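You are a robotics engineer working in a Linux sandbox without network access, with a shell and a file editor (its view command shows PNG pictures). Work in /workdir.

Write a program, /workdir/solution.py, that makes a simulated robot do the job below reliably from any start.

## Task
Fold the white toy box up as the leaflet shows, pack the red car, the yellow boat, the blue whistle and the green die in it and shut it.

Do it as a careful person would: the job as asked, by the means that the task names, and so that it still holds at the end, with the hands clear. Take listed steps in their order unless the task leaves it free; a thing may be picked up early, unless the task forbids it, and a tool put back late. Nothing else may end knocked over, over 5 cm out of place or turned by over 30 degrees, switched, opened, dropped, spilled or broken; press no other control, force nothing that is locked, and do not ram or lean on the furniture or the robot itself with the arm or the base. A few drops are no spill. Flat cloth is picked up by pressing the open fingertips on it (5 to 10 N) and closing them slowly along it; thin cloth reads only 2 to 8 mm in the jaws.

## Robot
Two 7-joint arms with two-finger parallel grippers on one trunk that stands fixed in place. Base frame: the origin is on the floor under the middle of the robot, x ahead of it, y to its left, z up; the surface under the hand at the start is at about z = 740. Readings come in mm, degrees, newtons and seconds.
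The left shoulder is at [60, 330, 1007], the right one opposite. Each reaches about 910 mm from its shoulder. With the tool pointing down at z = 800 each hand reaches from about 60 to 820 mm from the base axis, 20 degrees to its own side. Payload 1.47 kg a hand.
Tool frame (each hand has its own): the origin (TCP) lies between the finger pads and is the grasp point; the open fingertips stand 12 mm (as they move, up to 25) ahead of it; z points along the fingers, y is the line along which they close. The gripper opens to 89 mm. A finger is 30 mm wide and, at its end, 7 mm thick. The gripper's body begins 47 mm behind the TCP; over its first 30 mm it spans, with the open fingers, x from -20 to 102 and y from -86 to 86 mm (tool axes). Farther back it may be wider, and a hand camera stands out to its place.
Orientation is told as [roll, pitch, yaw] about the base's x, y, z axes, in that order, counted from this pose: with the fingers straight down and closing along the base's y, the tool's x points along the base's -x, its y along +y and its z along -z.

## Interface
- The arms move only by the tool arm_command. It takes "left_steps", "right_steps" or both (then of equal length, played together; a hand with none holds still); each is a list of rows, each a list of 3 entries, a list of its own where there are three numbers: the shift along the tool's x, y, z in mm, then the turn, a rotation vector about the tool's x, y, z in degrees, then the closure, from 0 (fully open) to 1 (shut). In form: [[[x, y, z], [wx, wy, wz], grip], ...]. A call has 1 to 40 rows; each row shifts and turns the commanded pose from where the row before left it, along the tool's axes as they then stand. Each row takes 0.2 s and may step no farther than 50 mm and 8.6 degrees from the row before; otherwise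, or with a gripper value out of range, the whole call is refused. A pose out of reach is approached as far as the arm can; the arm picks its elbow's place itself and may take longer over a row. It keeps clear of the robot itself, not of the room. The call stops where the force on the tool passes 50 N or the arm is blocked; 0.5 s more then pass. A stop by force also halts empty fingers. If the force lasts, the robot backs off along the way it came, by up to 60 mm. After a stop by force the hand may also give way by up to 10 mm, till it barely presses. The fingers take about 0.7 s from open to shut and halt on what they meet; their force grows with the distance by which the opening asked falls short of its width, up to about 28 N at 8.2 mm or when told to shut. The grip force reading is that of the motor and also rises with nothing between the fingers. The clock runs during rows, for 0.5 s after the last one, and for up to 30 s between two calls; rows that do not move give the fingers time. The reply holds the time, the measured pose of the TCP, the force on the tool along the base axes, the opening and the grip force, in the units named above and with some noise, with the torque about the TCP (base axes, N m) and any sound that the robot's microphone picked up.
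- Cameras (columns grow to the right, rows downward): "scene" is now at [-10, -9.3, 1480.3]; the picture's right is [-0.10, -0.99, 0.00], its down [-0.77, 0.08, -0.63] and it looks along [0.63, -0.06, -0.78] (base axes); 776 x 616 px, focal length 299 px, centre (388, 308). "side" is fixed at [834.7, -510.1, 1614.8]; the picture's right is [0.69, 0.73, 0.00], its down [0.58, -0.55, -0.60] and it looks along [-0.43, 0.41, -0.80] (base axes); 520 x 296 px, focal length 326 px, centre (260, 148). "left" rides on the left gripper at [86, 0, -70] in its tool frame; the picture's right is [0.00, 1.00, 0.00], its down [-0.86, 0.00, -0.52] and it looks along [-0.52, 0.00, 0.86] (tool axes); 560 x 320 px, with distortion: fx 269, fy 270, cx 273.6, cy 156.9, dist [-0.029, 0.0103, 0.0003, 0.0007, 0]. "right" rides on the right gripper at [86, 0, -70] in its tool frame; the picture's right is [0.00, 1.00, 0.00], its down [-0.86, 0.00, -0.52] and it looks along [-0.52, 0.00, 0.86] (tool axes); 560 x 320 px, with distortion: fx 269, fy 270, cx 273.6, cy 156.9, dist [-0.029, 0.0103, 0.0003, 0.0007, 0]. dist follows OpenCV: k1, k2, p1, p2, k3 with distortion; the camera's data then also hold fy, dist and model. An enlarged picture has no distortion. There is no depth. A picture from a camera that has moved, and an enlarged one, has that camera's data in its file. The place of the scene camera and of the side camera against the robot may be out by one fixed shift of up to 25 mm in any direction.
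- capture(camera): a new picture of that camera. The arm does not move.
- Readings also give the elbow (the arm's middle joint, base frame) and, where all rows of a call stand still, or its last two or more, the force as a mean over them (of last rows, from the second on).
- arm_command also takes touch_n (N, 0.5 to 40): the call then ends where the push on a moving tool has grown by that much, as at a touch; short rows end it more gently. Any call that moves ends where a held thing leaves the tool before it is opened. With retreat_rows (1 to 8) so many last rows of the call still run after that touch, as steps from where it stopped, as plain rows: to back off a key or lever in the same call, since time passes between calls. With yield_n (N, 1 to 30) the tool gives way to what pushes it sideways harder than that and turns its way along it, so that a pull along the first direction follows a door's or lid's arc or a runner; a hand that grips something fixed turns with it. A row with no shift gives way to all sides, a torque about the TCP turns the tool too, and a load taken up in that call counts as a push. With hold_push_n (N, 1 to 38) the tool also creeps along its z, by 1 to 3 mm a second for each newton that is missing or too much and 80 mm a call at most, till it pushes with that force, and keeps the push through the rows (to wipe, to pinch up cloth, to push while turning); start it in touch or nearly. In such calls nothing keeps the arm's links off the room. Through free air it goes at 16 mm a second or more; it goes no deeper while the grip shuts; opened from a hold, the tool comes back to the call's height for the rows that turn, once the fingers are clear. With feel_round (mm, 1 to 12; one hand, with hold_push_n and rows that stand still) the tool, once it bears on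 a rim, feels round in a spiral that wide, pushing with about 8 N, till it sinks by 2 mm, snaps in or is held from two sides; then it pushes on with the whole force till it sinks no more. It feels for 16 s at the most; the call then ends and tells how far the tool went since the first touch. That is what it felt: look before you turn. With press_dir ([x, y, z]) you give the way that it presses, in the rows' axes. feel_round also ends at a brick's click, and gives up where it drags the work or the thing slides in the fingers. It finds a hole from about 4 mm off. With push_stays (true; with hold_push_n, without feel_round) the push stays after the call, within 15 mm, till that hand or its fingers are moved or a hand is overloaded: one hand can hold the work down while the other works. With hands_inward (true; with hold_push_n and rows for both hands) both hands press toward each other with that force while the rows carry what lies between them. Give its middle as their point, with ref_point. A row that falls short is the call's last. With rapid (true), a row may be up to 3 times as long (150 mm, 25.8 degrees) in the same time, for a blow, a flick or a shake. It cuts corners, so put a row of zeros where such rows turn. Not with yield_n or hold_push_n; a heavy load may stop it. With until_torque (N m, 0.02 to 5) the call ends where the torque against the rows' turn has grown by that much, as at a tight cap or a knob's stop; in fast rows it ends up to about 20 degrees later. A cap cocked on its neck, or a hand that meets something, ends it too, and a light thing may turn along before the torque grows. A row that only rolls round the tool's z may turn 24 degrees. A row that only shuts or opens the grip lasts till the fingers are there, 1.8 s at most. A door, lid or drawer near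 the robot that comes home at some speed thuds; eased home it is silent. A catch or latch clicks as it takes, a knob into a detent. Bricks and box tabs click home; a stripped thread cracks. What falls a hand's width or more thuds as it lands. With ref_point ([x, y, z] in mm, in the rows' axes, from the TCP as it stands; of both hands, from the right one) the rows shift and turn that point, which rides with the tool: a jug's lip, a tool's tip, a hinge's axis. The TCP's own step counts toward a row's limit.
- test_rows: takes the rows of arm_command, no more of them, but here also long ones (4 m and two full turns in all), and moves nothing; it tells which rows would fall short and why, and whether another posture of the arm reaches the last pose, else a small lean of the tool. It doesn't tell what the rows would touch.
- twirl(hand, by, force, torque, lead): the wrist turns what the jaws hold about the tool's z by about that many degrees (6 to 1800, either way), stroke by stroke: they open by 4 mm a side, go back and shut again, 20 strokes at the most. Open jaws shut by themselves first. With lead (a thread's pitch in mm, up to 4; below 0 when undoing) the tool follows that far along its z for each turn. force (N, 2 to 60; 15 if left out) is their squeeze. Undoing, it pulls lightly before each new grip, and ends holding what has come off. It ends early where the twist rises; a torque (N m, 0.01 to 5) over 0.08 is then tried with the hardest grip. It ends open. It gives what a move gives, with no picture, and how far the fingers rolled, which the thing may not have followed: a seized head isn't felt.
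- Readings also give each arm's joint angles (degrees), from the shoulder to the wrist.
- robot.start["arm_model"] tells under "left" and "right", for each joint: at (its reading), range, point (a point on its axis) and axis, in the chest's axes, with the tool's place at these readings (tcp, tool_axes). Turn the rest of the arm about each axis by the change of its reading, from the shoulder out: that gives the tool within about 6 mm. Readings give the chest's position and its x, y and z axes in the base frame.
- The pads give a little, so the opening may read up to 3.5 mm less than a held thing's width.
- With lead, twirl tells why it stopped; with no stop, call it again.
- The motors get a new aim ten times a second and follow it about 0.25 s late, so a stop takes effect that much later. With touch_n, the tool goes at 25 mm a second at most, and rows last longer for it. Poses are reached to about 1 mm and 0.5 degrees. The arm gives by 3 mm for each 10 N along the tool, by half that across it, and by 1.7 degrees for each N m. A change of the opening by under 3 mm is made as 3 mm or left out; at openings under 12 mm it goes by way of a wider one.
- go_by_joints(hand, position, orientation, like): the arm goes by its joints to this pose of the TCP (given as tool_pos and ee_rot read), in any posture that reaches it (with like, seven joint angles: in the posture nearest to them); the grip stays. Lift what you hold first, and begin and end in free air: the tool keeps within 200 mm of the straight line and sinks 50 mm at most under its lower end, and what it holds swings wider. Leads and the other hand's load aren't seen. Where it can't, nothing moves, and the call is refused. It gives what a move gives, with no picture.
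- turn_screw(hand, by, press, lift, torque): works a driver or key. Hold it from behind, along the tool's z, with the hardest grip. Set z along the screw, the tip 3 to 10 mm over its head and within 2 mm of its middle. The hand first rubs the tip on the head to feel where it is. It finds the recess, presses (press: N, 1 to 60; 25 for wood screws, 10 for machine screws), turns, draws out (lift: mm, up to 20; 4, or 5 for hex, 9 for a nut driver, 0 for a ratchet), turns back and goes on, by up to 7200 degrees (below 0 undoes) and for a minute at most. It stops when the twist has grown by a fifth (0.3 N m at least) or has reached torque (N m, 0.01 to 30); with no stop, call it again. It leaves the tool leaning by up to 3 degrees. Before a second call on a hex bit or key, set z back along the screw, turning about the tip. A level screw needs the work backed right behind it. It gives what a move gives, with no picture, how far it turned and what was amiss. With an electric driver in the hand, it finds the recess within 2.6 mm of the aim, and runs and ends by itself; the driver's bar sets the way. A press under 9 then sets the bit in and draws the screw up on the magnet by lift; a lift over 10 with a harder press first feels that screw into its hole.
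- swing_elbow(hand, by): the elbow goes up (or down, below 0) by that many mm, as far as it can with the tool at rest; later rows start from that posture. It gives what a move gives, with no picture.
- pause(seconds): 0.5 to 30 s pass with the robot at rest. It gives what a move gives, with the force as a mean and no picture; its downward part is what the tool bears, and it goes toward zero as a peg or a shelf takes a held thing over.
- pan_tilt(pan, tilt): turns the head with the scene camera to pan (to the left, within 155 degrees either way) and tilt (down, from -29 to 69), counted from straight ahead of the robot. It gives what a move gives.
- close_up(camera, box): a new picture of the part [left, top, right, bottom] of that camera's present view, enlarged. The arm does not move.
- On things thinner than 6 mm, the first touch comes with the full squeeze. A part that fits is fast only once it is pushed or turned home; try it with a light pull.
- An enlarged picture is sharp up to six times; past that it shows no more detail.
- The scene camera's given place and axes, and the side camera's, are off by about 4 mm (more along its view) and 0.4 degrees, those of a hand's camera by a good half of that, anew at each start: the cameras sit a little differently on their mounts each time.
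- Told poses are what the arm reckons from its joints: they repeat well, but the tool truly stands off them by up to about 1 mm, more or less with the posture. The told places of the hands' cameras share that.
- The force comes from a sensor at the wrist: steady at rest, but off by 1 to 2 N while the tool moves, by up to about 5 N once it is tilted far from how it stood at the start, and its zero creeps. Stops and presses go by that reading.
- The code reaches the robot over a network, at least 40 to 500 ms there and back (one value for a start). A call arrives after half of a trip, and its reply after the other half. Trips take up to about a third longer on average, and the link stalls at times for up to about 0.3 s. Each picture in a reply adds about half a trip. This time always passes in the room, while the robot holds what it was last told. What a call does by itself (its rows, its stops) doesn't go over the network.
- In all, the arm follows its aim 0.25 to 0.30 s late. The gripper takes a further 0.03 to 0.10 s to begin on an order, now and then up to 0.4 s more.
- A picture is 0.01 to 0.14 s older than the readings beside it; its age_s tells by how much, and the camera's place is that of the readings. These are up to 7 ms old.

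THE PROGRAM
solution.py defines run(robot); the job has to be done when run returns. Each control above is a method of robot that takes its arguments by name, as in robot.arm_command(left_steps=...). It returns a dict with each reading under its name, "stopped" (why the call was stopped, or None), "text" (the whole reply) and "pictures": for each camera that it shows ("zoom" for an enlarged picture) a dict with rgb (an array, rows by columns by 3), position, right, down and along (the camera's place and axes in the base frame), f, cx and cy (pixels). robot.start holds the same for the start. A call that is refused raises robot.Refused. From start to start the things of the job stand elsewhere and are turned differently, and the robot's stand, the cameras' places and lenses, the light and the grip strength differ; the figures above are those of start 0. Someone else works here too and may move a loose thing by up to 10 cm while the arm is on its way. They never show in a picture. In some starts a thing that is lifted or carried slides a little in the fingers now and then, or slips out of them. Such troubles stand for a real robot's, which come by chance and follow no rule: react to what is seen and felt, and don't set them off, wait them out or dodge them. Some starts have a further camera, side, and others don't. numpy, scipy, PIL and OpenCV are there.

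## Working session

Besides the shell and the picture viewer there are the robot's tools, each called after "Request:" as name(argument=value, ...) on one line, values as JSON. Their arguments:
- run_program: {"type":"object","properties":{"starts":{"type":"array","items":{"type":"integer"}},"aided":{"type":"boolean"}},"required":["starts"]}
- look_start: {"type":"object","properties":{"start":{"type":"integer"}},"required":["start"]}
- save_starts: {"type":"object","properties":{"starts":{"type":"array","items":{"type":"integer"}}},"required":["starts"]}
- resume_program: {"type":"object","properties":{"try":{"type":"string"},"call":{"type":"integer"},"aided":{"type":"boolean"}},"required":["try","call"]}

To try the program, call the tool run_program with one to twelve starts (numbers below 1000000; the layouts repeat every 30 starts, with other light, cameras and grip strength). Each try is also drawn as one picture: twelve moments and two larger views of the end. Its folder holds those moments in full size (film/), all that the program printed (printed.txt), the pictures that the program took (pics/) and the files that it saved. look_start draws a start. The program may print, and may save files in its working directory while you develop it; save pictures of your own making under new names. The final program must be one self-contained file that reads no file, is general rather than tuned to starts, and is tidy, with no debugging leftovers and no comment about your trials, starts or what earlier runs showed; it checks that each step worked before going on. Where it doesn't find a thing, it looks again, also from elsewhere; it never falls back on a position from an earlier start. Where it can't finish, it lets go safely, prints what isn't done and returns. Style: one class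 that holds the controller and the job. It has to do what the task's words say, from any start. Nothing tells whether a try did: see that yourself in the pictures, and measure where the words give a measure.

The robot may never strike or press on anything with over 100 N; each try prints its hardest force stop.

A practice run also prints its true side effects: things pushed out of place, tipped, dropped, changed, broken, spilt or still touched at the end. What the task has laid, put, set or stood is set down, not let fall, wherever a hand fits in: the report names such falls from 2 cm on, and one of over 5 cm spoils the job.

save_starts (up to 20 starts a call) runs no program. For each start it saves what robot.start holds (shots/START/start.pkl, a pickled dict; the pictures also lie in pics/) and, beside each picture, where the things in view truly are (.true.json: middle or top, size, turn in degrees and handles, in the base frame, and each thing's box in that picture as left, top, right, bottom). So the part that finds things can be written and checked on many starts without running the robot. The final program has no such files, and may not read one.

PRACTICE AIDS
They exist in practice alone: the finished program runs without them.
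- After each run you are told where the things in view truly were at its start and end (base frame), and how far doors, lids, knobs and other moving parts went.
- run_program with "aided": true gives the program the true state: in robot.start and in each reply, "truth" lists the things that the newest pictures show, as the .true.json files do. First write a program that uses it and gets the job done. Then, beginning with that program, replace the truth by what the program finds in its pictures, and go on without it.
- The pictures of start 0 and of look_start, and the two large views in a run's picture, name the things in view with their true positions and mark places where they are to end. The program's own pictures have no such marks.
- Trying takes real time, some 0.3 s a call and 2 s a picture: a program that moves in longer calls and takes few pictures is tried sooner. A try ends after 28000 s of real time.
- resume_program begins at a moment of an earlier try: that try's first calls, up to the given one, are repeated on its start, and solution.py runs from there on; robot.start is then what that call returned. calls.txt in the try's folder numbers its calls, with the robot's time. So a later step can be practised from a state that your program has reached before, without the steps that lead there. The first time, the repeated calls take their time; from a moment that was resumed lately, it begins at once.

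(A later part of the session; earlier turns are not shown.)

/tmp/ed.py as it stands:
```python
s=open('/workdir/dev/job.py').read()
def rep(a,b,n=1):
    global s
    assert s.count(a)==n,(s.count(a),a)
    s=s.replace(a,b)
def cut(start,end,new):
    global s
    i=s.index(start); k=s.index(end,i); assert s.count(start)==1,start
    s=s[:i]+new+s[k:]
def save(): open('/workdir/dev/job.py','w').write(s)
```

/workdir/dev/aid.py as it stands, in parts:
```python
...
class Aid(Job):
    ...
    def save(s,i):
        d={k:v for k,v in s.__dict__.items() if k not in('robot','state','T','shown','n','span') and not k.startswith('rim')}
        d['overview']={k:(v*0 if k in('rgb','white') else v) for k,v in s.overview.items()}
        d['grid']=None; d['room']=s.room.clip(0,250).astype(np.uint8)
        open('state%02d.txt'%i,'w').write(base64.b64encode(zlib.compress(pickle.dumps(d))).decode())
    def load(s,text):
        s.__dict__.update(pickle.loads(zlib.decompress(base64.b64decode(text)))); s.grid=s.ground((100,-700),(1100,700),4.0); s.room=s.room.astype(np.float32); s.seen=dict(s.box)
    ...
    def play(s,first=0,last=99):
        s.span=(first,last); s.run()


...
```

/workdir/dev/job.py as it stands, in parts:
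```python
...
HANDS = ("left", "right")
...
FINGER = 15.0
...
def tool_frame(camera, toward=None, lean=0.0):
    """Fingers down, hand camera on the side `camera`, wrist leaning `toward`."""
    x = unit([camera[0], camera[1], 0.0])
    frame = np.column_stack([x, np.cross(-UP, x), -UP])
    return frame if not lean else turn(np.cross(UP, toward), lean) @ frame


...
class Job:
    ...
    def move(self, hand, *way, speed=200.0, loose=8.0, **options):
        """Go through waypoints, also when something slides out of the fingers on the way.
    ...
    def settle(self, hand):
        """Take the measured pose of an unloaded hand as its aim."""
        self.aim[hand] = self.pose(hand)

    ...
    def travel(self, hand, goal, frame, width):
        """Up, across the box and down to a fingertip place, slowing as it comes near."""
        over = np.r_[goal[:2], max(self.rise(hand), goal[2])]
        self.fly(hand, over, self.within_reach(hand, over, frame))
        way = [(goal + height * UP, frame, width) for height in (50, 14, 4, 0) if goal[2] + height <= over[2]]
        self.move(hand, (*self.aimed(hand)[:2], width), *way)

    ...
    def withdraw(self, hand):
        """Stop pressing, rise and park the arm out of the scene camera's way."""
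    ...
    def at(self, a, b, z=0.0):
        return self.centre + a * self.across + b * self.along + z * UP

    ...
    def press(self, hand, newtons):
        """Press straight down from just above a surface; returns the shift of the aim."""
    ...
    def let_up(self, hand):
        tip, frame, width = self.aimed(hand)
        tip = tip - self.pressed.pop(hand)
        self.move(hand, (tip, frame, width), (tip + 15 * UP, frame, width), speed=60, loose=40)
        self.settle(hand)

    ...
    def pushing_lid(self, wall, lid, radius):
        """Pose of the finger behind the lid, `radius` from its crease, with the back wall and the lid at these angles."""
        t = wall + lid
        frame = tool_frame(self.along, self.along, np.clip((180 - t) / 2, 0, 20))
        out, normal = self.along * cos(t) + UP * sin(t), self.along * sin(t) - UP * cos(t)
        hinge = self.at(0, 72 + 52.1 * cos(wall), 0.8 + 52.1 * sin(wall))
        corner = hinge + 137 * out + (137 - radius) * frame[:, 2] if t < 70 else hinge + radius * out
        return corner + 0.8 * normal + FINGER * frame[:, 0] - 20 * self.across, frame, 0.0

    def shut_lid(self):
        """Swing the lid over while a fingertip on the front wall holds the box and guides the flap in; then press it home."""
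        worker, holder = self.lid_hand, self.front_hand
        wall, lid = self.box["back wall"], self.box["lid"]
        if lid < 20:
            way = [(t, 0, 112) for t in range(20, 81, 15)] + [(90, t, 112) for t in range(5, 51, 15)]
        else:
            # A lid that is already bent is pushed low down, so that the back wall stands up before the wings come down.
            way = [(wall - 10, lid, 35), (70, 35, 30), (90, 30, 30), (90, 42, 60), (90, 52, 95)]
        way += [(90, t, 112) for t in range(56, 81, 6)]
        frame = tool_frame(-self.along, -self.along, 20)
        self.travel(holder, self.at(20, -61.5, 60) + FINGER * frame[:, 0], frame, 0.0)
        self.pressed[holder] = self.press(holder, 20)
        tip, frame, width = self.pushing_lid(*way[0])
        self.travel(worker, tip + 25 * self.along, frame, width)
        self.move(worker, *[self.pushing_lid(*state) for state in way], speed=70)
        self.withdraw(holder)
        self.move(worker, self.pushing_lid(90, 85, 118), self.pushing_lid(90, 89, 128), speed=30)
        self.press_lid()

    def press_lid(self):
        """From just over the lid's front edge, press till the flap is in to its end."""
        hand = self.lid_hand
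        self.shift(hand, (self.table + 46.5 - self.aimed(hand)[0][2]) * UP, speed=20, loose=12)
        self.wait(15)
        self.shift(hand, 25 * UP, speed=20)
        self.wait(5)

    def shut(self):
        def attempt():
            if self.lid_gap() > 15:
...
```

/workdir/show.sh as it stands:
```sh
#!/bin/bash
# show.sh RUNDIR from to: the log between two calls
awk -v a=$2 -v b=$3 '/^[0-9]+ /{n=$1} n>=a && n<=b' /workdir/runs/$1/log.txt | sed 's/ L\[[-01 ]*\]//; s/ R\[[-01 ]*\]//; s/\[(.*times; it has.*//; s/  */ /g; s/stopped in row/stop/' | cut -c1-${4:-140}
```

```bash
cd /workdir && grep -n "STEP 16" -A14 runs/063_start17/log.txt | cut -c1-260; ls runs/063_start17 runs/063_start17/film | head -60; for r in 3 7 8 10 11 12 13; do echo == $r; grep "STEP 16" -A16 runs/063_start$r/log.txt | sed "s/\[('hardest.*//; s/fw=.*in=[0-9]* //; s/ns=.*nw/nw/" | cut -c1-170; done
```

```text
470:STEP 16 at call 487, 827s: shut the lid
471-  SEE 488 scene 0.95 [510.1 -54.5  89. ] err[-0.9 -0.5  0. ] fw=90 top=95 in=91 bw=34 flap=80 ns=93 nfe=89 nbe=89 nw=93 fs=90 ffe=89 fbe=86 fw_=92
472-489 838s go_by_joints r[ 19.6 -75.5 232.8] w35.7 e316 L[0 0 0] R[0 0 1]    
473-490 841s r[ 20.6 -75.6  54.3] w0.0 e310 L[0 1 0] R[-1  0  1]    
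474-491 842s r[ 21.2 -75.7  51.8] w0.0 e311 L[0 0 0] R[-4  0 18]    
475-492 845s go_by_joints l[-20.  280.  232.8] w31.9 e332 L[0 1 0] R[-4  0 18]  box[512 -54 741] -1/0  
476-493 847s l[-20.4 281.6  35.7] w0.0 e316 L[0 1 0] R[-4  0 18]    
477-494 855s l[-20.2 -21.4  70.9] w0.0 e209 L[0 1 0] R[0 0 0] flap=8 lid=82 box[486 -22 741] 13/0  
478-495 856s r[ 21.2 -75.5  70.5] w0.0 e311 L[0 1 1] R[-1  0  0] flap=-21   
479-496 858s r[ 21.3 -76.3 232.5] w0.0 e316 L[0 1 0] R[0 0 0] flap=-4 box[486 -23 741] 13/0  
480-497 861s go_by_joints r[-106.4 -261.1  280.3] w0.0 e335 L[0 1 0] R[-1  0  1]    
481-498 862s l[-20.1 -40.6  56.4] w0.0 e185 L[0 1 3] R[-1  0  1] flap=1 lid=89 box[486 -24 741] 13/0  
482-499 864s l[-18.8 -42.1  56.5] w0.0 e185 L[ 0  5 17] R[0 0 1] flap=-2 box[486 -24 743] 13/2  
483-500 879s pause L[-1  3 15] R[0 0 1] flap=-0 box[486 -25 742] 13/1  
484-501 881s l[-20.4 -39.9  70.7] w0.0 e189 L[0 0 0] R[0 0 1] flap=1 lid=86 box[485 -24 741] 13/0  
--
570:STEP 16 at call 572, 1188s: shut the lid
571-  SEE 573 scene 0.78 [457.3  10.5 119.3] err[-0.7  0.5 -0.7] fw=90 top=95 in=91 bw=84 lid=61 flap=80 ns=93 nfe=89 nbe=89 nw=93 fs=90 ffe=89 fbe=86 fw_=92
572-  SEE 573 scene 0.78 [457.3  10.5 119.3] err[-0.7  0.5 -0.7] fw=90 top=95 in=91 bw=84 lid=61 flap=80 ns=93 nfe=89 nbe=89 nw=93 fs=90 ffe=89 fbe=86 fw_=92
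573-  SEE 573 scene 0.78 [457.3  10.5 119.3] err[-0.7  0.5 -0.7] fw=90 top=95 in=91 bw=84 lid=61 flap=80 ns=93 nfe=89 nbe=89 nw=93 fs=90 ffe=89 fbe=86 fw_=92
574-  SEE 575 scene 0.78 [457.3  10.5 119.3] err[-0.7  0.5 -0.7] fw=90 top=95 in=91 bw=84 lid=61 flap=80 ns=93 nfe=89 nbe=89 nw=93 fs=90 ffe=89 fbe=86 fw_=92
575-  SEE 575 scene 0.78 [457.3  10.5 119.3] err[-0.7  0.5 -0.7] fw=90 top=95 in=91 bw=84 lid=61 flap=80 ns=93 nfe=89 nbe=89 nw=93 fs=90 ffe=89 fbe=86 fw_=92
576-  SEE 575 scene 0.78 [457.3  10.5 119.3] err[-0.7  0.5 -0.7] fw=90 top=95 in=91 bw=84 lid=61 flap=80 ns=93 nfe=89 nbe=89 nw=93 fs=90 ffe=89 fbe=86 fw_=92
577-  SEE 577 scene 0.78 [457.4  10.5 119.3] err[-0.6  0.5 -0.7] fw=90 top=95 in=91 bw=84 lid=61 flap=80 ns=93 nfe=89 nbe=89 nw=93 fs=90 ffe=89 fbe=86 fw_=92
578-  SEE 577 scene 0.78 [457.3  10.5 119.3] err[-0.7  0.5 -0.7] fw=90 top=95 in=91 bw=84 lid=61 flap=80 ns=93 nfe=89 nbe=89 nw=93 fs=90 ffe=89 fbe=86 fw_=92
579-  SEE 577 scene 0.78 [457.3  10.5 119.3] err[-0.7  0.5 -0.7] fw=90 top=95 in=91 bw=84 lid=61 flap=80 ns=93 nfe=89 nbe=89 nw=93 fs=90 ffe=89 fbe=86 fw_=92
580-578 1304s go_by_joints r[ 20.4 -74.9 216.4] w0.0 e296 L[0 1 0] R[0 0 0]    
581-579 1306s r[ 20.5 -76.9  55.1] w0.0 e287 L[0 1 0] R[0 0 0] flap=10 lid=89 box[439  39 741] 31/0  
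582-580 1308s r[ 16.6 -77.1  40.5] w0.0 e286 L[0 1 0] R[0 0 1] flap=25   
583-581 1308s r[ 14.5 -77.   34.1] w0.0 e286 L[0 1 0] R[0 0 2] flap=38 lid=87   
584-582 1310s r[ 12.7 -77.2  26.8] w0.0 e285 L[0 1 0] R[0 0 2] flap=50 lid=85 in=90   
--
687:STEP 16 at call 669, 1667s: shut the lid
688-  SEE 670 scene 0.07 [426.4  54.  134.2] err[-116.6 -165.   -56.8] fw=90 top=95 in=91 bw=10 lid=2 flap=80 ns=93 nfe=89 nbe=89 nw=93 fs=90 ffe=89 fbe=86 fw_=92
689-  SEE 670 scene 0.05 [428.4  52.6 135.2] err[-114.6 -166.4  -55.8] fw=90 top=95 in=91 bw=89 lid=89 flap=80 ns=93 nfe=89 nbe=89 nw=93 fs=90 ffe=89 fbe=86 fw_=92
690-  SEE 670 scene 0.06 [427.4  51.2 136.9] err[-115.6 -167.8  -54.1] fw=90 top=95 in=91 bw=89 lid=84 flap=80 ns=93 nfe=89 nbe=89 nw=93 fs=90 ffe=89 fbe=86 fw_=92
691-  SEE 672 scene 0.50 [864.8 -12.5 181.3] err[ 321.8 -231.5   -9.7] fw=90 top=95 in=91 bw=42 lid=73 flap=80 ns=93 nfe=89 nbe=89 nw=93 fs=90 ffe=89 fbe=86 fw_=92
692-  SEE 672 scene 0.67 [864.2 -12.1 181.4] err[ 321.2 -231.1   -9.6] fw=90 top=95 in=91 bw=42 lid=70 flap=80 ns=93 nfe=89 nbe=89 nw=93 fs=90 ffe=89 fbe=86 fw_=92
693-  SEE 672 scene 0.73 [864.1 -10.3 181.4] err[ 321.1 -229.3   -9.6] fw=90 top=95 in=91 bw=42 lid=62 flap=80 ns=93 nfe=89 nbe=89 nw=93 fs=90 ffe=89 fbe=86 fw_=92
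694-  SEE 674 scene 0.50 [864.8 -12.5 181.3] err[ 321.8 -231.5   -9.7] fw=90 top=95 in=91 bw=42 lid=73 flap=80 ns=93 nfe=89 nbe=89 nw=93 fs=90 ffe=89 fbe=86 fw_=92
695-  SEE 674 scene 0.67 [864.3 -12.2 181.4] err[ 321.3 -231.2   -9.6] fw=90 top=95 in=91 bw=42 lid=72 flap=80 ns=93 nfe=89 nbe=89 nw=93 fs=90 ffe=89 fbe=86 fw_=92
696-  SEE 674 scene 0.67 [861.3 -11.9 181.4] err[ 318.3 -230.9   -9.6] fw=90 top=95 in=91 bw=44 lid=68 flap=80 ns=93 nfe=89 nbe=89 nw=93 fs=90 ffe=89 fbe=86 fw_=92
697-Trying again: go_by_joints was refused: it found no way there; nothing moved
698-  SEE 675 scene 0.67 [864.2 -12.3 181.4] err[ 321.2 -231.3   -9.6] fw=90 top=95 in=91 bw=42 lid=72 flap=80 ns=93 nfe=89 nbe=89 nw=93 fs=90 ffe=89 fbe=86 fw_=92
699-  SEE 675 scene 0.73 [864.1 -10.7 181.4] err[ 321.1 -229.7   -9.6] fw=90 top=95 in=91 bw=42 lid=63 flap=80 ns=93 nfe=89 nbe=89 nw=93 fs=90 ffe=89 fbe=86 fw_=92
700-  SEE 675 scene 0.72 [861.5 -10.6 181.4] err[ 318.5 -229.6   -9.6] fw=90 top=95 in=91 bw=44 lid=61 flap=80 ns=93 nfe=89 nbe=89 nw=93 fs=90 ffe=89 fbe=86 fw_=92
701-  SEE 677 scene 0.67 [863.7 -11.9 181.5] err[ 320.7 -230.9   -9.5] fw=90 top=95 in=91 bw=42 lid=70 flap=80 ns=93 nfe=89 nbe=89 nw=93 fs=90 ffe=89 fbe=86 fw_=92
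runs/063_start17:
calls.txt
film
film.png
fit004.jpg
fit013.jpg
fit017.jpg
fit021.jpg
fit026.jpg
fit030.jpg
fit032.jpg
fit083.jpg
fit087.jpg
fit092.jpg
fit097.jpg
fit126.jpg
fit127.jpg
fit136.jpg
fit144.jpg
fit145.jpg
fit150.jpg
fit174.jpg
fit175.jpg
fit180.jpg
fit199.jpg
fit200.jpg
fit205.jpg
fit224.jpg
fit225.jpg
fit230.jpg
fit285.jpg
fit286.jpg
fit287.jpg
fit303.jpg
fit304.jpg
fit309.jpg
fit334.jpg
fit335.jpg
fit339.jpg
fit364.jpg
fit365.jpg
fit370.jpg
fit392.jpg
fit393.jpg
fit403.jpg
fit406.jpg
fit425.jpg
fit444.jpg
fit463.jpg
fit488.jpg
fit505.jpg
fit522.jpg
fit524.jpg
fit526.jpg
fit545.jpg
fit547.jpg
fit549.jpg
fit568.jpg
fit570.jpg
fit572.jpg
== 3
STEP 16 at call 538, 853s: shut the lid
  SEE 539 scene 0.95 [509.9  49.  269.5] err[-0.1  0.   0.5] bw=36 flap=81 nw=94 fs=90 ffe=89 fbe=86 fw_=91
540 864s go_by_joints l[ 19.5 -74.9 235.8] w32.1 e316 L[ 0 -1 -1] R[0 0 0]    
541 867s l[ 20.5 -76.5  54.2] w0.0 e309 L[ 0 -1  0] R[0 0 0]    
542 868s l[ 21.  -77.   51.6] w0.0 e310 L[-4 -1 17] R[0 0 0]    
543 870s go_by_joints r[-20.  279.9 235.3] w35.6 e324 L[-4 -1 17] R[0 0 0] Rbe=88   
544 873s r[-20.1 280.9  36.1] w0.0 e328 L[-4 -1 17] R[0 0 0]    
545 881s r[-19.6 -22.8  72.1] w0.0 e224 L[-3 -1 16] R[ 0 -1  1] flap=101 lid=80   
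546 882s l[ 21.2 -76.6  70. ] w0.0 e309 L[ 0 -1 -1] R[ 0 -1  0] flap=96 box[510  47 741] 178/0  
547 884s l[ 20.6 -76.7 235.7] w0.0 e316 L[ 0 -1  0] R[0 0 0]    
548 886s go_by_joints l[-112.6 -263.4  280.4] w0.0 e336 L[ 0 -1 -1] R[0 0 0] lid=81   
549 888s r[-19.8 -40.5  56.6] w0.0 e201 L[ 0 -1 -1] R[0 0 0] flap=91 lid=89   
550 889s r[-19.3 -41.8  50.1] w0.0 e199 L[ 0 -1 -1] R[-2 -1  5] flap=88 lid=92   
551 905s pause L[ 0 -1 -1] R[-1  0  5]  box[510  47 741] 179/0  
552 907s r[-19.8 -41.3  72.4] w0.0 e203 L[ 0 -1 -1] R[0 0 0] flap=87   
553 912s pause L[ 0 -1 -1] R[0 0 0]    
554 914s r[-20.  -40.5 235.7] w0.0 e220 L[ 0 -1 -1] R[0 0 0]    
== 7
STEP 16 at call 496, 834s: shut the lid
  SEE 497 scene 0.94 [512.   51.6 270.8] err[-0.  -0.4 -0.2] bw=34 flap=80 nw=93 fs=90 ffe=90 fbe=86 fw_=92
498 844s go_by_joints l[ 20.1 -75.5 233.1] w31.9 e316 L[0 0 1] R[ 0  0 -1]    
499 846s l[ 19.1 -75.6  54.9] w0.0 e310 L[0 0 1] R[ 0  0 -1]    
500 848s l[ 19.5 -75.7  51.7] w0.0 e310 L[-5  0 20] R[ 0  0 -1]  box[512  51 741] -179/0  
501 850s go_by_joints r[-20.2 280.7 232.2] w35.7 e332 L[-4  0 19] R[1 0 0]    
502 853s r[-19.9 280.1  35.9] w0.0 e317 L[-4  0 20] R[0 0 0]  box[513  51 741] -179/0  
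503 860s r[-19.9 -22.6  72.3] w0.0 e210 L[-2  1 17] R[0 0 0] lid=80 flap=103 Lfe=91 box[513  51 741] -180/0  
504 862s l[ 18.9 -75.9  70. ] w0.0 e310 L[ 0 -1  0] R[1 0 0] flap=97 Lfe=90 box[511  49 741] 179/0  
505 864s l[ 19.1 -76.5 232.1] w0.0 e316 L[0 0 0] R[1 0 0]    
506 866s go_by_joints l[-108.3 -263.6  280. ] w0.0 e335 L[ 0 -1  0] R[0 0 0] lid=81   
507 868s r[-19.8 -41.5  55.5] w0.0 e186 L[ 0 -1  0] R[0 0 0] lid=89 flap=91   
508 869s r[-19.4 -41.7  49.3] w0.0 e184 L[ 0 -1  0] R[-1 -1  4] lid=92 flap=88   
509 885s pause L[ 0 -1  1] R[-1  0  4] top=89   
510 887s r[-20.  -40.7  72. ] w0.0 e190 L[ 0 -1  1] R[ 1  0 -1] flap=87   
511 892s pause L[ 0 -1  1] R[ 1  0 -1]    
512 894s r[-19.8 -40.6 233.2] w0.0 e210 L[ 0 -1  1] R[ 1  0 -1]    
== 8
STEP 16 at call 504, 946s: shut the lid
  SEE 505 scene 0.94 [510.1  47.1 268.9] err[-0.9  0.1 -0.1] bw=36 flap=82 nw=94 fs=90 ffe=90 fbe=86 fw_=95
506 960s go_by_joints l[ 19.8 -74.8 235.5] w31.9 e315 L[1 0 0] R[0 0 0]    
507 963s l[ 19.5 -75.8  55.1] w0.0 e308 L[1 0 0] R[0 0 0]    
508 964s l[ 20.  -76.   52.2] w0.0 e309 L[-4  0 18] R[0 0 0]    
509 967s go_by_joints r[-20.1 281.1 236.2] w36.1 e324 L[-3  0 18] R[0 0 0]    
510 970s r[-20.5 279.8  35.7] w0.0 e328 L[-3  0 18] R[0 0 0]  box[512  47 741] 179/0  
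511 977s r[-19.5 -23.   71.7] w0.0 e229 L[-2  0 17] R[ 0 -1  1] flap=103 lid=81   
512 979s l[ 20.3 -76.   70.7] w0.0 e309 L[1 0 0] R[0 0 1] flap=95 box[512  46 741] 178/0  
513 982s l[ 20.7 -76.6 235.3] w0.0 e315 L[1 0 0] R[0 0 0]    
514 985s go_by_joints l[-114.9 -264.3  279.2] w0.0 e335 L[1 0 0] R[0 0 0] flap=94 lid=83   
515 986s r[-19.7 -41.5  55.7] w0.0 e205 L[1 0 0] R[0 0 0] flap=91 lid=90   
516 988s r[-19.3 -42.5  50.8] w0.0 e203 L[1 0 0] R[-1 -2  7] flap=88 lid=92   
517 1004s pause L[1 0 0] R[-1 -1  7]    
518 1006s r[-19.9 -41.2  71.7] w0.0 e208 L[1 0 0] R[0 0 0]    
519 1012s pause L[1 0 0] R[0 0 0]    
520 1014s r[-20.3 -41.4 236. ] w0.0 e224 L[1 0 0] R[0 0 1]    
== 10
STEP 16 at call 743, 1129s: shut the lid
  SEE 744 scene 0.91 [509.1  54.9 271.2] err[0.1 1.9 0.2] bw=36 flap=82 nw=93 fs=90 ffe=90 fbe=87 fw_=93
745 1142s go_by_joints l[ 20.5 -75.8 235.3] w32.0 e317 L[0 0 0] R[0 1 1]    
746 1145s l[ 18.8 -75.6  54.9] w0.0 e311 L[0 0 0] R[0 1 1]    
747 1146s l[ 19.6 -75.8  51.1] w0.0 e311 L[-3  0 16] R[0 1 1]    
748 1147s l[ 19.6 -75.4  51.1] w0.0 e311 L[-4  1 18] R[0 1 1]    
749 1149s go_by_joints r[-20.4 280.4 235.5] w35.5 e332 L[-2  0 17] R[0 1 1]    
750 1153s r[-19.2 280.1  36.5] w0.0 e317 L[-2  0 17] R[0 1 1]    
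751 1161s r[-20.2 -23.8  73.3] w0.0 e210 L[-2  1 17] R[0 0 2] flap=98 lid=80 box[510  53 741] -179/0  
752 1163s l[ 19.2 -75.4  70.5] w0.0 e311 L[0 0 0] R[0 1 1] flap=97 box[510  52 741] -179/0  
753 1164s l[ 19.3 -76.1 234.2] w0.0 e316 L[ 0  0 -1] R[0 1 1]    
754 1167s go_by_joints l[-104.  -261.5  280. ] w0.0 e335 L[0 0 0] R[0 1 1] flap=96 lid=81   
755 1169s r[-19.8 -41.7  56.9] w0.0 e187 L[0 0 0] R[0 1 1] flap=91 lid=89   
756 1170s r[-19.6 -42.   50.4] w0.0 e184 L[0 0 0] R[-2  0  6] flap=88 lid=92   
757 1186s pause L[0 0 0] R[-1  0  6]    
758 1188s r[-20.3 -41.4  72.8] w0.0 e190 L[0 0 0] R[0 1 1]    
759 1193s pause L[0 0 0] R[0 1 1]    
== 11
STEP 16 at call 507, 975s: shut the lid
  SEE 508 scene 0.94 [512.2  51.3 270.3] err[-0.8  0.3  0.3] bw=35 flap=81 nw=93 fs=90 ffe=90 fbe=86 fw_=91
509 990s go_by_joints l[ 19.9 -75.4 233.9] w32.0 e316 L[0 1 0] R[ 0 -1 -1]    
510 993s l[ 19.9 -75.7  54.4] w0.0 e310 L[0 1 0] R[ 0 -1 -1]    
511 994s l[ 20.6 -75.2  52.1] w0.0 e310 L[-4  1 18] R[ 0 -1 -1]    
512 997s go_by_joints r[-19.8 280.8 234.2] w36.0 e333 L[-4  1 18] R[ 0 -1  0]    
513 1000s r[-20.3 280.4  35.8] w0.0 e315 L[-4  1 18] R[ 0 -1 -1]    
514 1008s r[-18.9 -23.   71.8] w0.0 e208 L[-3  2 18] R[ 0 -2  0] lid=80 flap=106 box[514  51 741] -180/0  
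515 1010s l[ 19.5 -75.5  70.4] w0.0 e310 L[0 0 0] R[ 0 -1  0] lid=81 flap=96 box[513  49 741] 179/0  
516 1011s l[ 20.6 -75.9 232.6] w0.0 e316 L[0 1 0] R[ 0 -1 -1]    
517 1014s go_by_joints l[-110.7 -263.6  280.2] w0.0 e335 L[0 0 0] R[ 0 -2 -1] lid=82 flap=94   
518 1016s r[-19.1 -41.   56.1] w0.0 e184 L[0 0 0] R[ 0 -2 -1] lid=89 flap=91   
519 1018s r[-19.3 -41.8  49.1] w0.0 e182 L[0 0 0] R[-1 -2  3] lid=92 flap=88   
520 1033s pause L[0 0 0] R[-1 -2  3]    
521 1036s r[-19.6 -40.7  71.4] w0.0 e188 L[0 0 0] R[ 0 -2 -1] flap=87   
522 1042s pause L[0 0 0] R[ 0 -1 -1]    
523 1043s r[-20.1 -40.9 233.5] w0.0 e208 L[0 0 0] R[ 0 -1 -1]    
== 12
STEP 16 at call 496, 882s: shut the lid
  SEE 497 scene 0.97 [520.2  52.1 270.6] err[ 0.2  0.1 -0.4] bw=35 flap=81 nw=94 fs=90 ffe=90 fbe=86 fw_=91
498 894s go_by_joints l[ 19.7 -75.5 233. ] w32.0 e316 L[0 0 1] R[1 1 0]    
499 896s l[ 20.2 -75.3  54.8] w0.0 e310 L[ 0 -1  0] R[1 0 0]    
500 898s l[ 20.7 -74.9  51.7] w0.0 e310 L[-2  0 18] R[ 1  1 -1] Lfe=91 box[520  51 741] -179/0  
501 900s go_by_joints r[-20.  279.6 232.8] w35.6 e335 L[-2  0 18] R[0 0 0] Lfe=90   
502 903s r[-19.4 281.6  36.2] w0.0 e307 L[-2  0 18] R[0 0 0]    
503 911s r[-17.  -20.   80.8] w0.0 e197 L[ 3  8 -6] R[-3 -8 14] Rfe=91 fw=91 lid=74 flap=85 Lfe=91 box[518  48 741] 172/0  
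Trying again: the right hand did not get there: 10 mm short
504 912s r[-16.5 -20.   79.7] w11.2 e197 L[3 6 0] R[-1 -6 12]  box[516  48 741] 171/0  
505 914s r[-20.6 -16.7 131. ] w13.3 e211 L[0 0 0] R[1 0 0] Rfe=90 fw=90 lid=61 flap=82 Lfe=90 box[506  45 741] 164/0  
506 915s r[-20.  -16.6 222.8] w13.3 e224 L[0 0 0] R[ 1  0 -1] Rbe=90 Lbe=89   
507 919s go_by_joints r[-124.1  364.5  280.2] w13.3 e334 L[0 0 0] R[ 1  1 -1] bw=44   
508 920s l[ 20.1 -75.8  69.8] w0.0 e310 L[0 0 0] R[1 1 0]    
509 923s l[ 20.1 -75.  231.9] w0.0 e316 L[0 0 0] R[1 1 0] lid=36   
510 926s go_by_joints l[-117.7 -262.5  279.3] w0.0 e335 L[0 0 0] R[1 0 0]    
  SEE 511 scene 0.67 [508.   47.6 254. ] err[2.  2.6 0. ] bw=95 lid=84 flap=81 nw=94 fs=90 ffe=90 fbe=86 fw_=91
--
STEP 16 at call 555, 1100s: shut the lid
  SEE 556 scene 0.89 [507.3  44.1 253.4] err[ 0.3  0.1 -0.6] bw=88 lid=78 flap=81 nw=94 fs=90 ffe=90 fbe=86 fw_=91
557 1115s go_by_joints l[ 20.  -75.5 170.9] w0.0 e314 L[0 0 1] R[1 0 0]    
558 1117s l[ 20.7 -75.7  55. ] w0.0 e310 L[0 1 1] R[1 0 0]    
559 1118s l[ 21.1 -77.1  51.7] w0.0 e311 L[-4  2 20] R[1 0 0]  box[507  44 743] 164/1  
560 1122s go_by_joints r[-19.8  90.1 170.4] w0.0 e300 L[-4  2 20] R[1 0 0]    
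561 1124s r[-20.5  92.   63.6] w0.0 e268 L[-3  1 19] R[ 1 -1  0]    
562 1128s r[-21.1 -22.2  71.8] w0.0 e203 L[-2  1 19] R[0 0 0]  box[508  44 742] 164/1  
563 1130s l[ 20.3 -76.2  69.5] w0.0 e310 L[0 0 0] R[0 0 0]  box[507  43 741] 164/0  
564 1131s l[ 20.6 -76.2 170.1] w0.0 e313 L[0 0 0] R[0 0 0]    
565 1134s go_by_joints l[-179.5 -227.7  280.1] w0.0 e334 L[0 0 1] R[0 0 0]    
566 1136s r[-20.5 -40.2  55.3] w0.0 e180 L[0 0 0] R[0 0 0]    
567 1138s r[-21.  -40.2  49.6] w0.0 e178 L[0 0 0] R[1 0 4]    
568 1153s pause L[0 0 0] R[1 0 4]    
569 1155s r[-20.6 -39.4  71.3] w0.0 e183 L[0 0 1] R[1 0 0]    
570 1161s pause L[0 0 0] R[1 0 0]    
571 1162s r[-20.8 -39.1 169.9] w0.0 e200 L[0 0 0] R[ 0  0 -1]    
== 13
STEP 16 at call 605, 979s: shut the lid
  SEE 606 scene 0.94 [384.9  48.9 271.2] err[-0.1 -0.1  0.2] bw=34 flap=80 nw=94 fs=90 ffe=90 fbe=86 fw_=91
607 990s go_by_joints l[ 19.8 -75.4 231.9] w32.0 e293 L[0 0 0] R[0 0 0]    
608 992s l[ 19.9 -75.9  54.7] w0.0 e306 L[0 0 0] R[1 0 0]    
609 994s l[ 21.3 -75.7  51.8] w0.0 e307 L[-3  0 16] R[0 0 0]    
610 994s l[ 21.3 -75.7  51.8] w0.0 e307 L[-4  1 19] R[0 0 0]    
611 997s go_by_joints r[-20.5 280.1 231.7] w35.6 e234 L[-4  1 19] R[0 0 0]    
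612 999s r[-20.2 280.9  36.3] w0.0 e295 L[-3  1 19] R[1 0 0]    
613 1007s r[-20.5 -23.1  71.6] w0.0 e160 L[0 0 0] R[ 1 -1  1] lid=81 flap=-8 box[366  23 741] 170/0  
614 1008s l[ 20.7 -75.2  69.9] w0.0 e305 L[0 0 0] R[0 0 1] flap=-27 box[365  23 741] 170/0  
615 1010s l[ 20.6 -76.3 231.9] w0.0 e291 L[0 0 0] R[1 0 0] flap=-7 box[366  23 741] 170/0  
616 1012s go_by_joints l[  20.5 -264.2  280.8] w0.0 e332 L[0 0 0] R[0 0 0]    
617 1014s r[-20.8 -41.3  55.6] w0.0 e131 L[0 0 0] R[1 0 0] lid=88 flap=-3 box[365  32 741] 170/0  
618 1015s r[-20.7 -41.8  53.3] w0.0 e129 L[0 0 0] R[-4 -3 15] flap=-1   
619 1031s pause L[0 0 0] R[-2 -2 14]  box[366  32 741] 170/0  
620 1033s r[-21.3 -41.   71.6] w0.0 e136 L[0 0 0] R[0 0 0] lid=84 flap=0 box[365  32 741] 170/0  
621 1038s pause L[0 0 0] R[0 0 0]    
--
STEP 16 at call 630, 1043s: shut the lid
  SEE 631 scene 0.32 [387.   46.2 268.6] err[22.  14.2  8.6] bw=86 lid=86 flap=80 nw=94 fs=90 ffe=90 fbe=86 fw_=91
  SEE 631 scene 0.31 [392.9  44.4 268.7] err[27.9 12.4  8.7] bw=87 lid=86 flap=80 nw=94 fs=90 ffe=90 fbe=86 fw_=91
  SEE 631 scene 0.30 [393.   44.5 268.5] err[28.  12.5  8.5] bw=87 lid=86 flap=80 nw=94 fs=90 ffe=90 fbe=86 fw_=91
  SEE 633 scene 0.19 [423.4  64.4 239.5] err[ 58.4  32.4 -20.5] bw=55 lid=84 flap=80 nw=94 fs=90 ffe=90 fbe=86 fw_=91
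  SEE 633 scene 0.15 [418.3  67.4 238.5] err[ 53.3  35.4 -21.5] bw=86 lid=80 flap=80 nw=94 fs=90 ffe=90 fbe=86 fw_=91
  SEE 633 scene 0.17 [417.4  67.4 239.5] err[ 52.4  35.4 -20.5] bw=88 lid=76 flap=80 nw=94 fs=90 ffe=90 fbe=86 fw_=91
  SEE 635 scene 0.17 [424.6  69.8 235.8] err[ 59.6  37.8 -24.2] bw=87 lid=85 flap=80 nw=94 fs=90 ffe=90 fbe=86 fw_=91
  SEE 635 scene 0.18 [418.1  64.7 237.4] err[ 53.1  32.7 -22.6] bw=89 lid=80 flap=80 nw=94 fs=90 ffe=90 fbe=86 fw_=91
  SEE 635 scene 0.17 [414.2  63.6 239.5] err[ 49.2  31.6 -20.5] bw=88 lid=76 flap=80 nw=94 fs=90 ffe=90 fbe=86 fw_=91
  SEE 637 scene 0.35 [433.8  45.1 259.5] err[68.8 13.1 -0.5] bw=50 lid=37 flap=80 nw=94 fs=90 ffe=90 fbe=86 fw_=91
  SEE 637 scene 0.35 [433.8  45.2 259.5] err[68.8 13.2 -0.5] bw=50 lid=37 flap=80 nw=94 fs=90 ffe=90 fbe=86 fw_=91
  SEE 637 scene 0.35 [433.8  45.2 259.6] err[68.8 13.2 -0.4] bw=50 lid=37 flap=80 nw=94 fs=90 ffe=90 fbe=86 fw_=91
Could not shut the lid: the box cannot be made out
STEP 16 at call 637, 1043s: shut the lid
  SEE 638 scene 0.27 [387.   47.1 268.7] err[22.  15.1  8.7] bw=54 lid=91 flap=80 nw=94 fs=90 ffe=90 fbe=86 fw_=91
  SEE 638 scene 0.31 [392.8  44.  268.2] err[27.8 12.   8.2] bw=87 lid=85 flap=80 nw=94 fs=90 ffe=90 fbe=86 fw_=91
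  SEE 638 scene 0.30 [392.9  44.2 268.4] err[27.9 12.2  8.4] bw=86 lid=85 flap=80 nw=94 fs=90 ffe=90 fbe=86 fw_=91
  SEE 640 scene 0.35 [433.7  45.1 259.6] err[68.7 13.1 -0.4] bw=50 lid=37 flap=80 nw=94 fs=90 ffe=90 fbe=86 fw_=91
  SEE 640 scene 0.35 [433.7  45.1 259.6] err[68.7 13.1 -0.4] bw=50 lid=37 flap=80 nw=94 fs=90 ffe=90 fbe=86 fw_=91
  SEE 640 scene 0.35 [433.7  45.1 259.6] err[68.7 13.1 -0.4] bw=50 lid=37 flap=80 nw=94 fs=90 ffe=90 fbe=86 fw_=91
  SEE 642 scene 0.35 [430.7  45.7 259.7] err[65.7 13.7 -0.3] bw=50 lid=37 flap=80 nw=94 fs=90 ffe=90 fbe=86 fw_=91
  SEE 642 scene 0.34 [430.8  45.7 259.7] err[65.8 13.7 -0.3] bw=50 lid=37 flap=80 nw=94 fs=90 ffe=90 fbe=86 fw_=91
  SEE 642 scene 0.35 [433.9  45.  259.4] err[68.9 13.  -0.6] bw=50 lid=37 flap=80 nw=94 fs=90 ffe=90 fbe=86 fw_=91
  SEE 644 scene 0.16 [424.6  71.2 236.3] err[ 59.6  39.2 -23.7] bw=85 lid=85 flap=80 nw=94 fs=90 ffe=90 fbe=86 fw_=91
  SEE 644 scene 0.18 [419.   66.8 238. ] err[ 54.   34.8 -22. ] bw=88 lid=80 flap=80 nw=94 fs=90 ffe=90 fbe=86 fw_=91
  SEE 644 scene 0.17 [418.   67.5 238.9] err[ 53.   35.5 -21.1] bw=88 lid=77 flap=80 nw=94 fs=90 ffe=90 fbe=86 fw_=91
Could not shut the lid: the box cannot be made out
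Not done: shut the lid
ANGLES Rs=90.3 Ls=89.2 fw=89.5 top=89.2 in=90.0 bw=34.2 lid=55.9 flap=0.4 Lw=90.6 Rw=91.3 Lfe=89.6 Rfe=89.6 Lbe=86.2 Rbe=87.1
```

```bash
cd /workdir && cp dev/job.py dev/job_063.py && cat > mk4.sh <<'EOF'
#!/bin/bash
# mk4.sh NN LAST runs/DIR... : resumes step NN..LAST from whichever saved state has the nearest clock
N=$1; L=$2; shift; shift
( cat /workdir/dev/job.py /workdir/dev/aid.py; echo "STATES={"
for d in "$@"; do c=$(grep -m1 "^STEP $((10#$N)) " /workdir/runs/$d/log.txt | sed 's/.*, \([0-9]*\)s:.*/\1/'); echo "$c:'$(cat /workdir/runs/$d/state$N.txt)',"; grep -m1 "^STEP $((10#$N)) " /workdir/runs/$d/log.txt | sed "s/^/$d /" >&2; done; echo "}"
cat <<E
def body(j):
    j.load(STATES[min(STATES,key=lambda c:abs(c-j.state['clock']))])
    for h in HANDS: j.settle(h)
    j.play($((10#$N)),$L)
E
) > /workdir/solution.py
python3 -m py_compile /workdir/solution.py
EOF
chmod +x mk4.sh
python3 - <<'EOF'
exec(open('/tmp/ed.py').read())
cut('    def shut_lid(self):','    def press_lid(self):','''    def shut_lid(self):
        """Swing the lid over while the other hand first holds the box and then tucks the flap in; then press it home."""
        worker, helper = self.lid_hand, self.front_hand
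        wall, lid = self.box["back wall"], self.box["lid"]
        if lid < 20:
            way = [(t, 0, 112) for t in range(20, 81, 15)] + [(90, t, 112) for t in range(5, 51, 15)]
        else:
            # A lid that is already bent is pushed low down, so that the back wall stands up before the wings come down.
            way = [(wall - 10, lid, 35), (70, 35, 30), (90, 30, 30), (90, 42, 60), (90, 50, 95)]

        def tucking(b, z):
            frame = tool_frame(-self.along, -self.along, 20)
            return self.at(20, b, z) + FINGER * frame[:, 0], frame, 0.0

        self.travel(helper, *tucking(-64, 61))
        self.pressed[helper] = self.press(helper, 15)
        tip, frame, width = self.pushing_lid(*way[0])
        self.travel(worker, tip + 25 * self.along, frame, width)
        self.move(worker, *[self.pushing_lid(*state) for state in way], speed=70)
        self.let_up(helper)
        self.move(helper, tucking(-105, 80), tucking(-105, 95), speed=100)
        self.move(worker, *[self.pushing_lid(90, t, 112) for t in (56, 62, 68)], speed=50)
        self.move(helper, tucking(-80, 80), tucking(-59, 73), speed=30)
        self.move(worker, *[self.pushing_lid(90, t, 112) for t in (72, 76)], speed=20)
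        self.move(helper, tucking(-70, 73), tucking(-100, 80), speed=40)
        self.withdraw(helper)
        self.move(worker, self.pushing_lid(90, 85, 118), self.pushing_lid(90, 89, 128), speed=30)
        self.press_lid()

''')
save()
EOF
./mk4.sh 16 16 063_start17 063_start13 063_start12
```

```text
063_start17 STEP 16 at call 487, 827s: shut the lid
063_start13 STEP 16 at call 605, 979s: shut the lid
063_start12 STEP 16 at call 496, 882s: shut the lid
```

Request:
resume_program(try="063_start17", call=487, aided=true)

```text
start 17: the program ran to its end; ended at 906 s after 24 calls; force stops 0; side effects: none; picture: runs/064_start17/film.png
truly, at the start (base frame, mm): white toy box middle [554.0, -29.0, 741.0], turned 10.0 degrees; red car middle [594.0, 323.0, 749.0], turned 152.0 degrees; white toy box inside top [554.0, -28.0, 742.0], turned 10.0 degrees; yellow boat middle [559.0, -297.0, 750.0], turned -81.0 degrees; blue whistle middle [484.0, -306.0, 748.0], turned 146.0 degrees; green die middle [680.0, 380.0, 750.0], turned -37.0 degrees; white toy box lid flap middle [504.0, 250.0, 741.0], turned to 0.0 degrees (shut 90.0, open 0.0); white toy box lid middle [520.0, 161.0, 741.0], turned to 0.0 degrees (shut 90.0, open 0.0); white toy box inner wall middle [582.0, -181.0, 741.0], turned to -0.0 degrees (shut 90.0, open 0.0); white toy box left lid wing middle [419.0, 146.0, 741.0], turned to 0.0 degrees (shut 90.0, open 0.0); white toy box wall top middle [577.0, -153.0, 741.0], turned to -0.0 degrees (shut 90.0, open 0.0); white toy box right lid wing middle [621.0, 183.0, 741.0], turned to 0.0 degrees (shut 90.0, open 0.0); white toy box front wall middle [572.0, -125.0, 741.0], turned to -0.0 degrees (shut 90.0, open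 0.0); white toy box back wall middle [537.0, 68.0, 741.0], turned to -0.0 degrees (shut 90.0, open 0.0); white toy box left front ear middle [462.0, -146.0, 741.0], turned to -0.0 degrees (shut 90.0, open 0.0); white toy box right front ear middle [682.0, -106.0, 741.0], turned to -0.0 degrees (shut 90.0, open 0.0)
truly, at the end (base frame, mm): white toy box middle [507.0, -53.0, 741.0], turned 6.0 degrees; red car middle [542.0, -72.0, 751.0], turned -82.0 degrees; white toy box inside top [507.0, -51.0, 742.0], turned 6.0 degrees; yellow boat middle [478.0, -80.0, 752.0], turned -81.0 degrees; blue whistle middle [534.0, -12.0, 750.0], turned 94.0 degrees; green die middle [468.0, -16.0, 752.0], turned 7.0 degrees; white toy box wall top middle [515.0, -122.0, 793.0], turned to 89.6 degrees (shut 90.0, open 0.0); white toy box left front ear middle [459.0, -128.0, 766.0], turned to 89.6 degrees (shut 90.0, open 0.0); white toy box front wall middle [515.0, -124.0, 767.0], turned to 89.5 degrees (shut 90.0, open 0.0); white toy box lid flap middle [514.0, -116.0, 771.0], turned to 87.4 degrees (shut 90.0, open 0.0); white toy box inner wall middle [514.0, -119.0, 767.0], turned to 89.6 degrees (shut 90.0, open 0.0); white toy box left lid wing middle [425.0, -60.0, 773.0], turned to 90.8 degrees (shut 90.0, open 0.0); white toy box left side middle [422.0, -62.0, 767.0], turned to 90.9 degrees (shut 90.0, open 0.0); white toy box right front ear middle [571.0, -116.0, 767.0], turned to 89.6 degrees (shut 90.0, open 0.0); white toy box lid middle [506.0, -47.0, 793.0], turned to 92.5 degrees (shut 90.0, open 0.0); white toy box left back ear middle [442.0, 10.0, 766.0], turned to 89.7 degrees (shut 90.0, open 0.0)
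truly, parts that move: white toy box lid flap turns from 90 (shut) to 0 (open) degrees: 0 at the start, 0 to 136.3 on the way, 87.4 at the end; white toy box lid turns from 90 (shut) to 0 (open) degrees: 0 at the start, -0.7 to 92.5 on the way, 92.5 at the end; white toy box inner wall turns from 90 (shut) to 0 (open) degrees: -0 at the start, -0 to 131.7 on the way, 89.6 at the end; white toy box left lid wing turns from 90 (shut) to 0 (open) degrees: 0 at the start, -0.2 to 153.9 on the way, 90.8 at the end; white toy box wall top turns from 90 (shut) to 0 (open) degrees: -0 at the start, -0.4 to 90.5 on the way, 89.6 at the end; white toy box right lid wing turns from 90 (shut) to 0 (open) degrees: 0 at the start, 0 to 156.1 on the way, 92.1 at the end; white toy box front wall turns from 90 (shut) to 0 (open) degrees: -0 at the start, -0.1 to 91 on the way, 89.5 at the end; white toy box back wall turns from 90 (shut) to 0 (open) degrees: -0 at the start, -1 to 90.5 on the way, 90.5 at the end
The box is folded, packed and shut.
ANGLES Rs=89.2 Ls=90.9 fw=89.5 top=89.6 in=89.6 bw=90.5 lid=92.5 flap=87.4 Lw=90.8 Rw=92.1 Lfe=89.6 Rfe=89.6 Lbe=89.7 Rbe=86.1
```

```bash
cd /workdir && ./show.sh 064_start17 0 500 200 | sed "s/\[('hardest.*//; s/fw=.*in=[0-9]* //; s/ns=.*//"
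```

```text
STEP 16 at call 0, 837s: shut the lid
1 837s close_up flap=80 Lw=91 top=90 Lfe=90 Rw=92 Rfe=90 Ls=91 box[513 -55 741] -1/0 
 SEE 1 scene 0.95 [511.4 -55.3 88.9] err[-1.6 -0.3 -0.1] bw=34 flap=80 
2 844s go_by_joints r[ 20.7 -77.6 232.1] w35.7 e317 Rs=89 Rbe=86 Lbe=88 
3 847s r[ 19.5 -78.4 55.6] w0.0 e311 bw=34 
4 848s r[ 19.6 -78.9 51. ] w0.0 e311 R[-2 0 10] 
5 849s r[ 19.6 -78.8 50.8] w0.0 e312 R[-4 -1 16] 
6 851s go_by_joints l[-20.1 280.3 232.5] w31.9 e332 R[-5 -1 17] 
7 854s l[-19.9 280.6 35.5] w0.0 e315 R[-4 -1 16] 
8 860s l[-19.8 1.4 119.4] w0.0 e253 L[0 2 0] R[-3 -1 16] lid=50 
9 862s r[ 20. -78.6 70.9] w0.0 e311 L[0 2 0] 
10 863s r[ 19.3 -119.1 89.5] w0.0 e320 L[0 2 0] bw=90 box[513 -56 741] -1/0 
11 865s l[-19.5 -16.2 91.9] w0.0 e224 lid=67 box[511 -60 741] 0/0 
12 868s r[ 19.5 -72.5 68.2] w0.0 e310 flap=109 lid=68 box[510 -56 741] 2/0 
13 869s l[-20.1 -21.1 78.2] w0.0 e210 L[0 2 0] flap=98 lid=76 box[506 -52 741] 6/0 
14 871s r[ 20. -113.8 75. ] w0.0 e319 
15 872s r[ 19.4 -114.8 231.5] w0.0 e321 
16 875s go_by_joints r[-106.1 -260.9 280.3] w0.0 e334 flap=97 lid=77 
17 877s l[-19.5 -40.3 54.8] w0.0 e179 flap=91 lid=89 
18 878s l[-19. -40.8 49.6] w0.0 e178 L[-1 2 6] flap=88 lid=92 box[507 -52 741] 6/0 
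19 894s pause L[-1 2 6] box[507 -53 741] 6/0 
20 896s l[-19.6 -40.6 71.4] w0.0 e183 
21 901s pause 
22 903s l[-20.1 -40.2 231.7] w0.0 e205 
23 906s go_by_joints l[-118.8 367.2 279.8] w0.0 e334 Lbe=90 
 SEE 24 scene 0.98 [505.1 -52.8 96. ] err[-1.9 0.2 0. ] bw=87 lid=93 flap=80 
The box is folded, packed and shut.
ANGLES Rs=89.2 Ls=90.9 fw=89.5 top=89.6 in=89.6 bw=90.5 lid=92.5 flap=87.4 Lw=90.8 Rw=92.1 Lfe=89.6 Rfe=89.6 Lbe=89.7 Rbe=86.1
```

```bash
cd /workdir && python3 - <<'EOF'
exec(open('/tmp/ed.py').read())
rep("return self.at(20, b, z) + FINGER * frame[:, 0], frame, 0.0","return self.at(0, b, z) + FINGER * frame[:, 0], frame, 0.0")
rep("return corner + 0.8 * normal + FINGER * frame[:, 0] - 20 * self.across, frame, 0.0","return corner + 0.8 * normal + FINGER * frame[:, 0], frame, 0.0")
save()
EOF
./mk4.sh 16 16 063_start17 063_start13 063_start12
```

```text
063_start17 STEP 16 at call 487, 827s: shut the lid
063_start13 STEP 16 at call 605, 979s: shut the lid
063_start12 STEP 16 at call 496, 882s: shut the lid
```

Request:
resume_program(try="063_start17", call=487, aided=true)

```text
start 17: the program ran to its end; ended at 906 s after 24 calls; force stops 0; side effects: none; picture: runs/065_start17/film.png
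truly, at the start (base frame, mm): white toy box middle [554.0, -29.0, 741.0], turned 10.0 degrees; red car middle [594.0, 323.0, 749.0], turned 152.0 degrees; white toy box inside top [554.0, -28.0, 742.0], turned 10.0 degrees; yellow boat middle [559.0, -297.0, 750.0], turned -81.0 degrees; blue whistle middle [484.0, -306.0, 748.0], turned 146.0 degrees; green die middle [680.0, 380.0, 750.0], turned -37.0 degrees; white toy box lid flap middle [504.0, 250.0, 741.0], turned to 0.0 degrees (shut 90.0, open 0.0); white toy box lid middle [520.0, 161.0, 741.0], turned to 0.0 degrees (shut 90.0, open 0.0); white toy box inner wall middle [582.0, -181.0, 741.0], turned to -0.0 degrees (shut 90.0, open 0.0); white toy box left lid wing middle [419.0, 146.0, 741.0], turned to 0.0 degrees (shut 90.0, open 0.0); white toy box wall top middle [577.0, -153.0, 741.0], turned to -0.0 degrees (shut 90.0, open 0.0); white toy box right lid wing middle [621.0, 183.0, 741.0], turned to 0.0 degrees (shut 90.0, open 0.0); white toy box front wall middle [572.0, -125.0, 741.0], turned to -0.0 degrees (shut 90.0, open 0.0); white toy box back wall middle [537.0, 68.0, 741.0], turned to -0.0 degrees (shut 90.0, open 0.0); white toy box left front ear middle [462.0, -146.0, 741.0], turned to -0.0 degrees (shut 90.0, open 0.0); white toy box right front ear middle [682.0, -106.0, 741.0], turned to -0.0 degrees (shut 90.0, open 0.0)
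truly, at the end (base frame, mm): white toy box middle [513.0, -58.0, 741.0], turned -1.0 degrees; red car middle [546.0, -82.0, 751.0], turned -90.0 degrees; white toy box inside top [513.0, -57.0, 742.0], turned -1.0 degrees; yellow boat middle [481.0, -81.0, 752.0], turned -88.0 degrees; blue whistle middle [545.0, -22.0, 750.0], turned 87.0 degrees; green die middle [479.0, -17.0, 752.0], turned 0.0 degrees; white toy box wall top middle [512.0, -128.0, 793.0], turned to 89.6 degrees (shut 90.0, open 0.0); white toy box front wall middle [512.0, -131.0, 767.0], turned to 89.5 degrees (shut 90.0, open 0.0); white toy box lid flap middle [512.0, -122.0, 770.0], turned to 87.3 degrees (shut 90.0, open 0.0); white toy box inner wall middle [512.0, -126.0, 767.0], turned to 89.6 degrees (shut 90.0, open 0.0); white toy box left lid wing middle [431.0, -55.0, 773.0], turned to 90.8 degrees (shut 90.0, open 0.0); white toy box left side middle [428.0, -57.0, 767.0], turned to 90.9 degrees (shut 90.0, open 0.0); white toy box lid middle [513.0, -53.0, 793.0], turned to 92.5 degrees (shut 90.0, open 0.0); white toy box left back ear middle [457.0, 13.0, 766.0], turned to 89.6 degrees (shut 90.0, open 0.0); white toy box right lid wing middle [595.0, -58.0, 773.0], turned to 92.1 degrees (shut 90.0, open 0.0); white axle pin middle [553.0, -590.0, 759.0], turned 0.0 degrees
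truly, parts that move: white toy box lid flap turns from 90 (shut) to 0 (open) degrees: 0 at the start, 0 to 119.4 on the way, 87.3 at the end; white toy box lid turns from 90 (shut) to 0 (open) degrees: 0 at the start, -0.7 to 92.5 on the way, 92.5 at the end; white toy box inner wall turns from 90 (shut) to 0 (open) degrees: -0 at the start, -0 to 89.6 on the way, 89.6 at the end; white toy box left lid wing turns from 90 (shut) to 0 (open) degrees: 0 at the start, 0 to 90.8 on the way, 90.8 at the end; white toy box wall top turns from 90 (shut) to 0 (open) degrees: -0 at the start, -0 to 89.7 on the way, 89.6 at the end; white toy box right lid wing turns from 90 (shut) to 0 (open) degrees: 0 at the start, 0 to 92.2 on the way, 92.1 at the end; white toy box front wall turns from 90 (shut) to 0 (open) degrees: -0 at the start, -0 to 89.7 on the way, 89.5 at the end; white toy box back wall turns from 90 (shut) to 0 (open) degrees: -0 at the start, -0 to 90.5 on the way, 87.7 at the end
The box is folded, packed and shut.
ANGLES Rs=89.4 Ls=90.9 fw=89.5 top=89.6 in=89.6 bw=87.7 lid=92.5 flap=87.3 Lw=90.8 Rw=92.1 Lbe=89.6 Rbe=86.1
```

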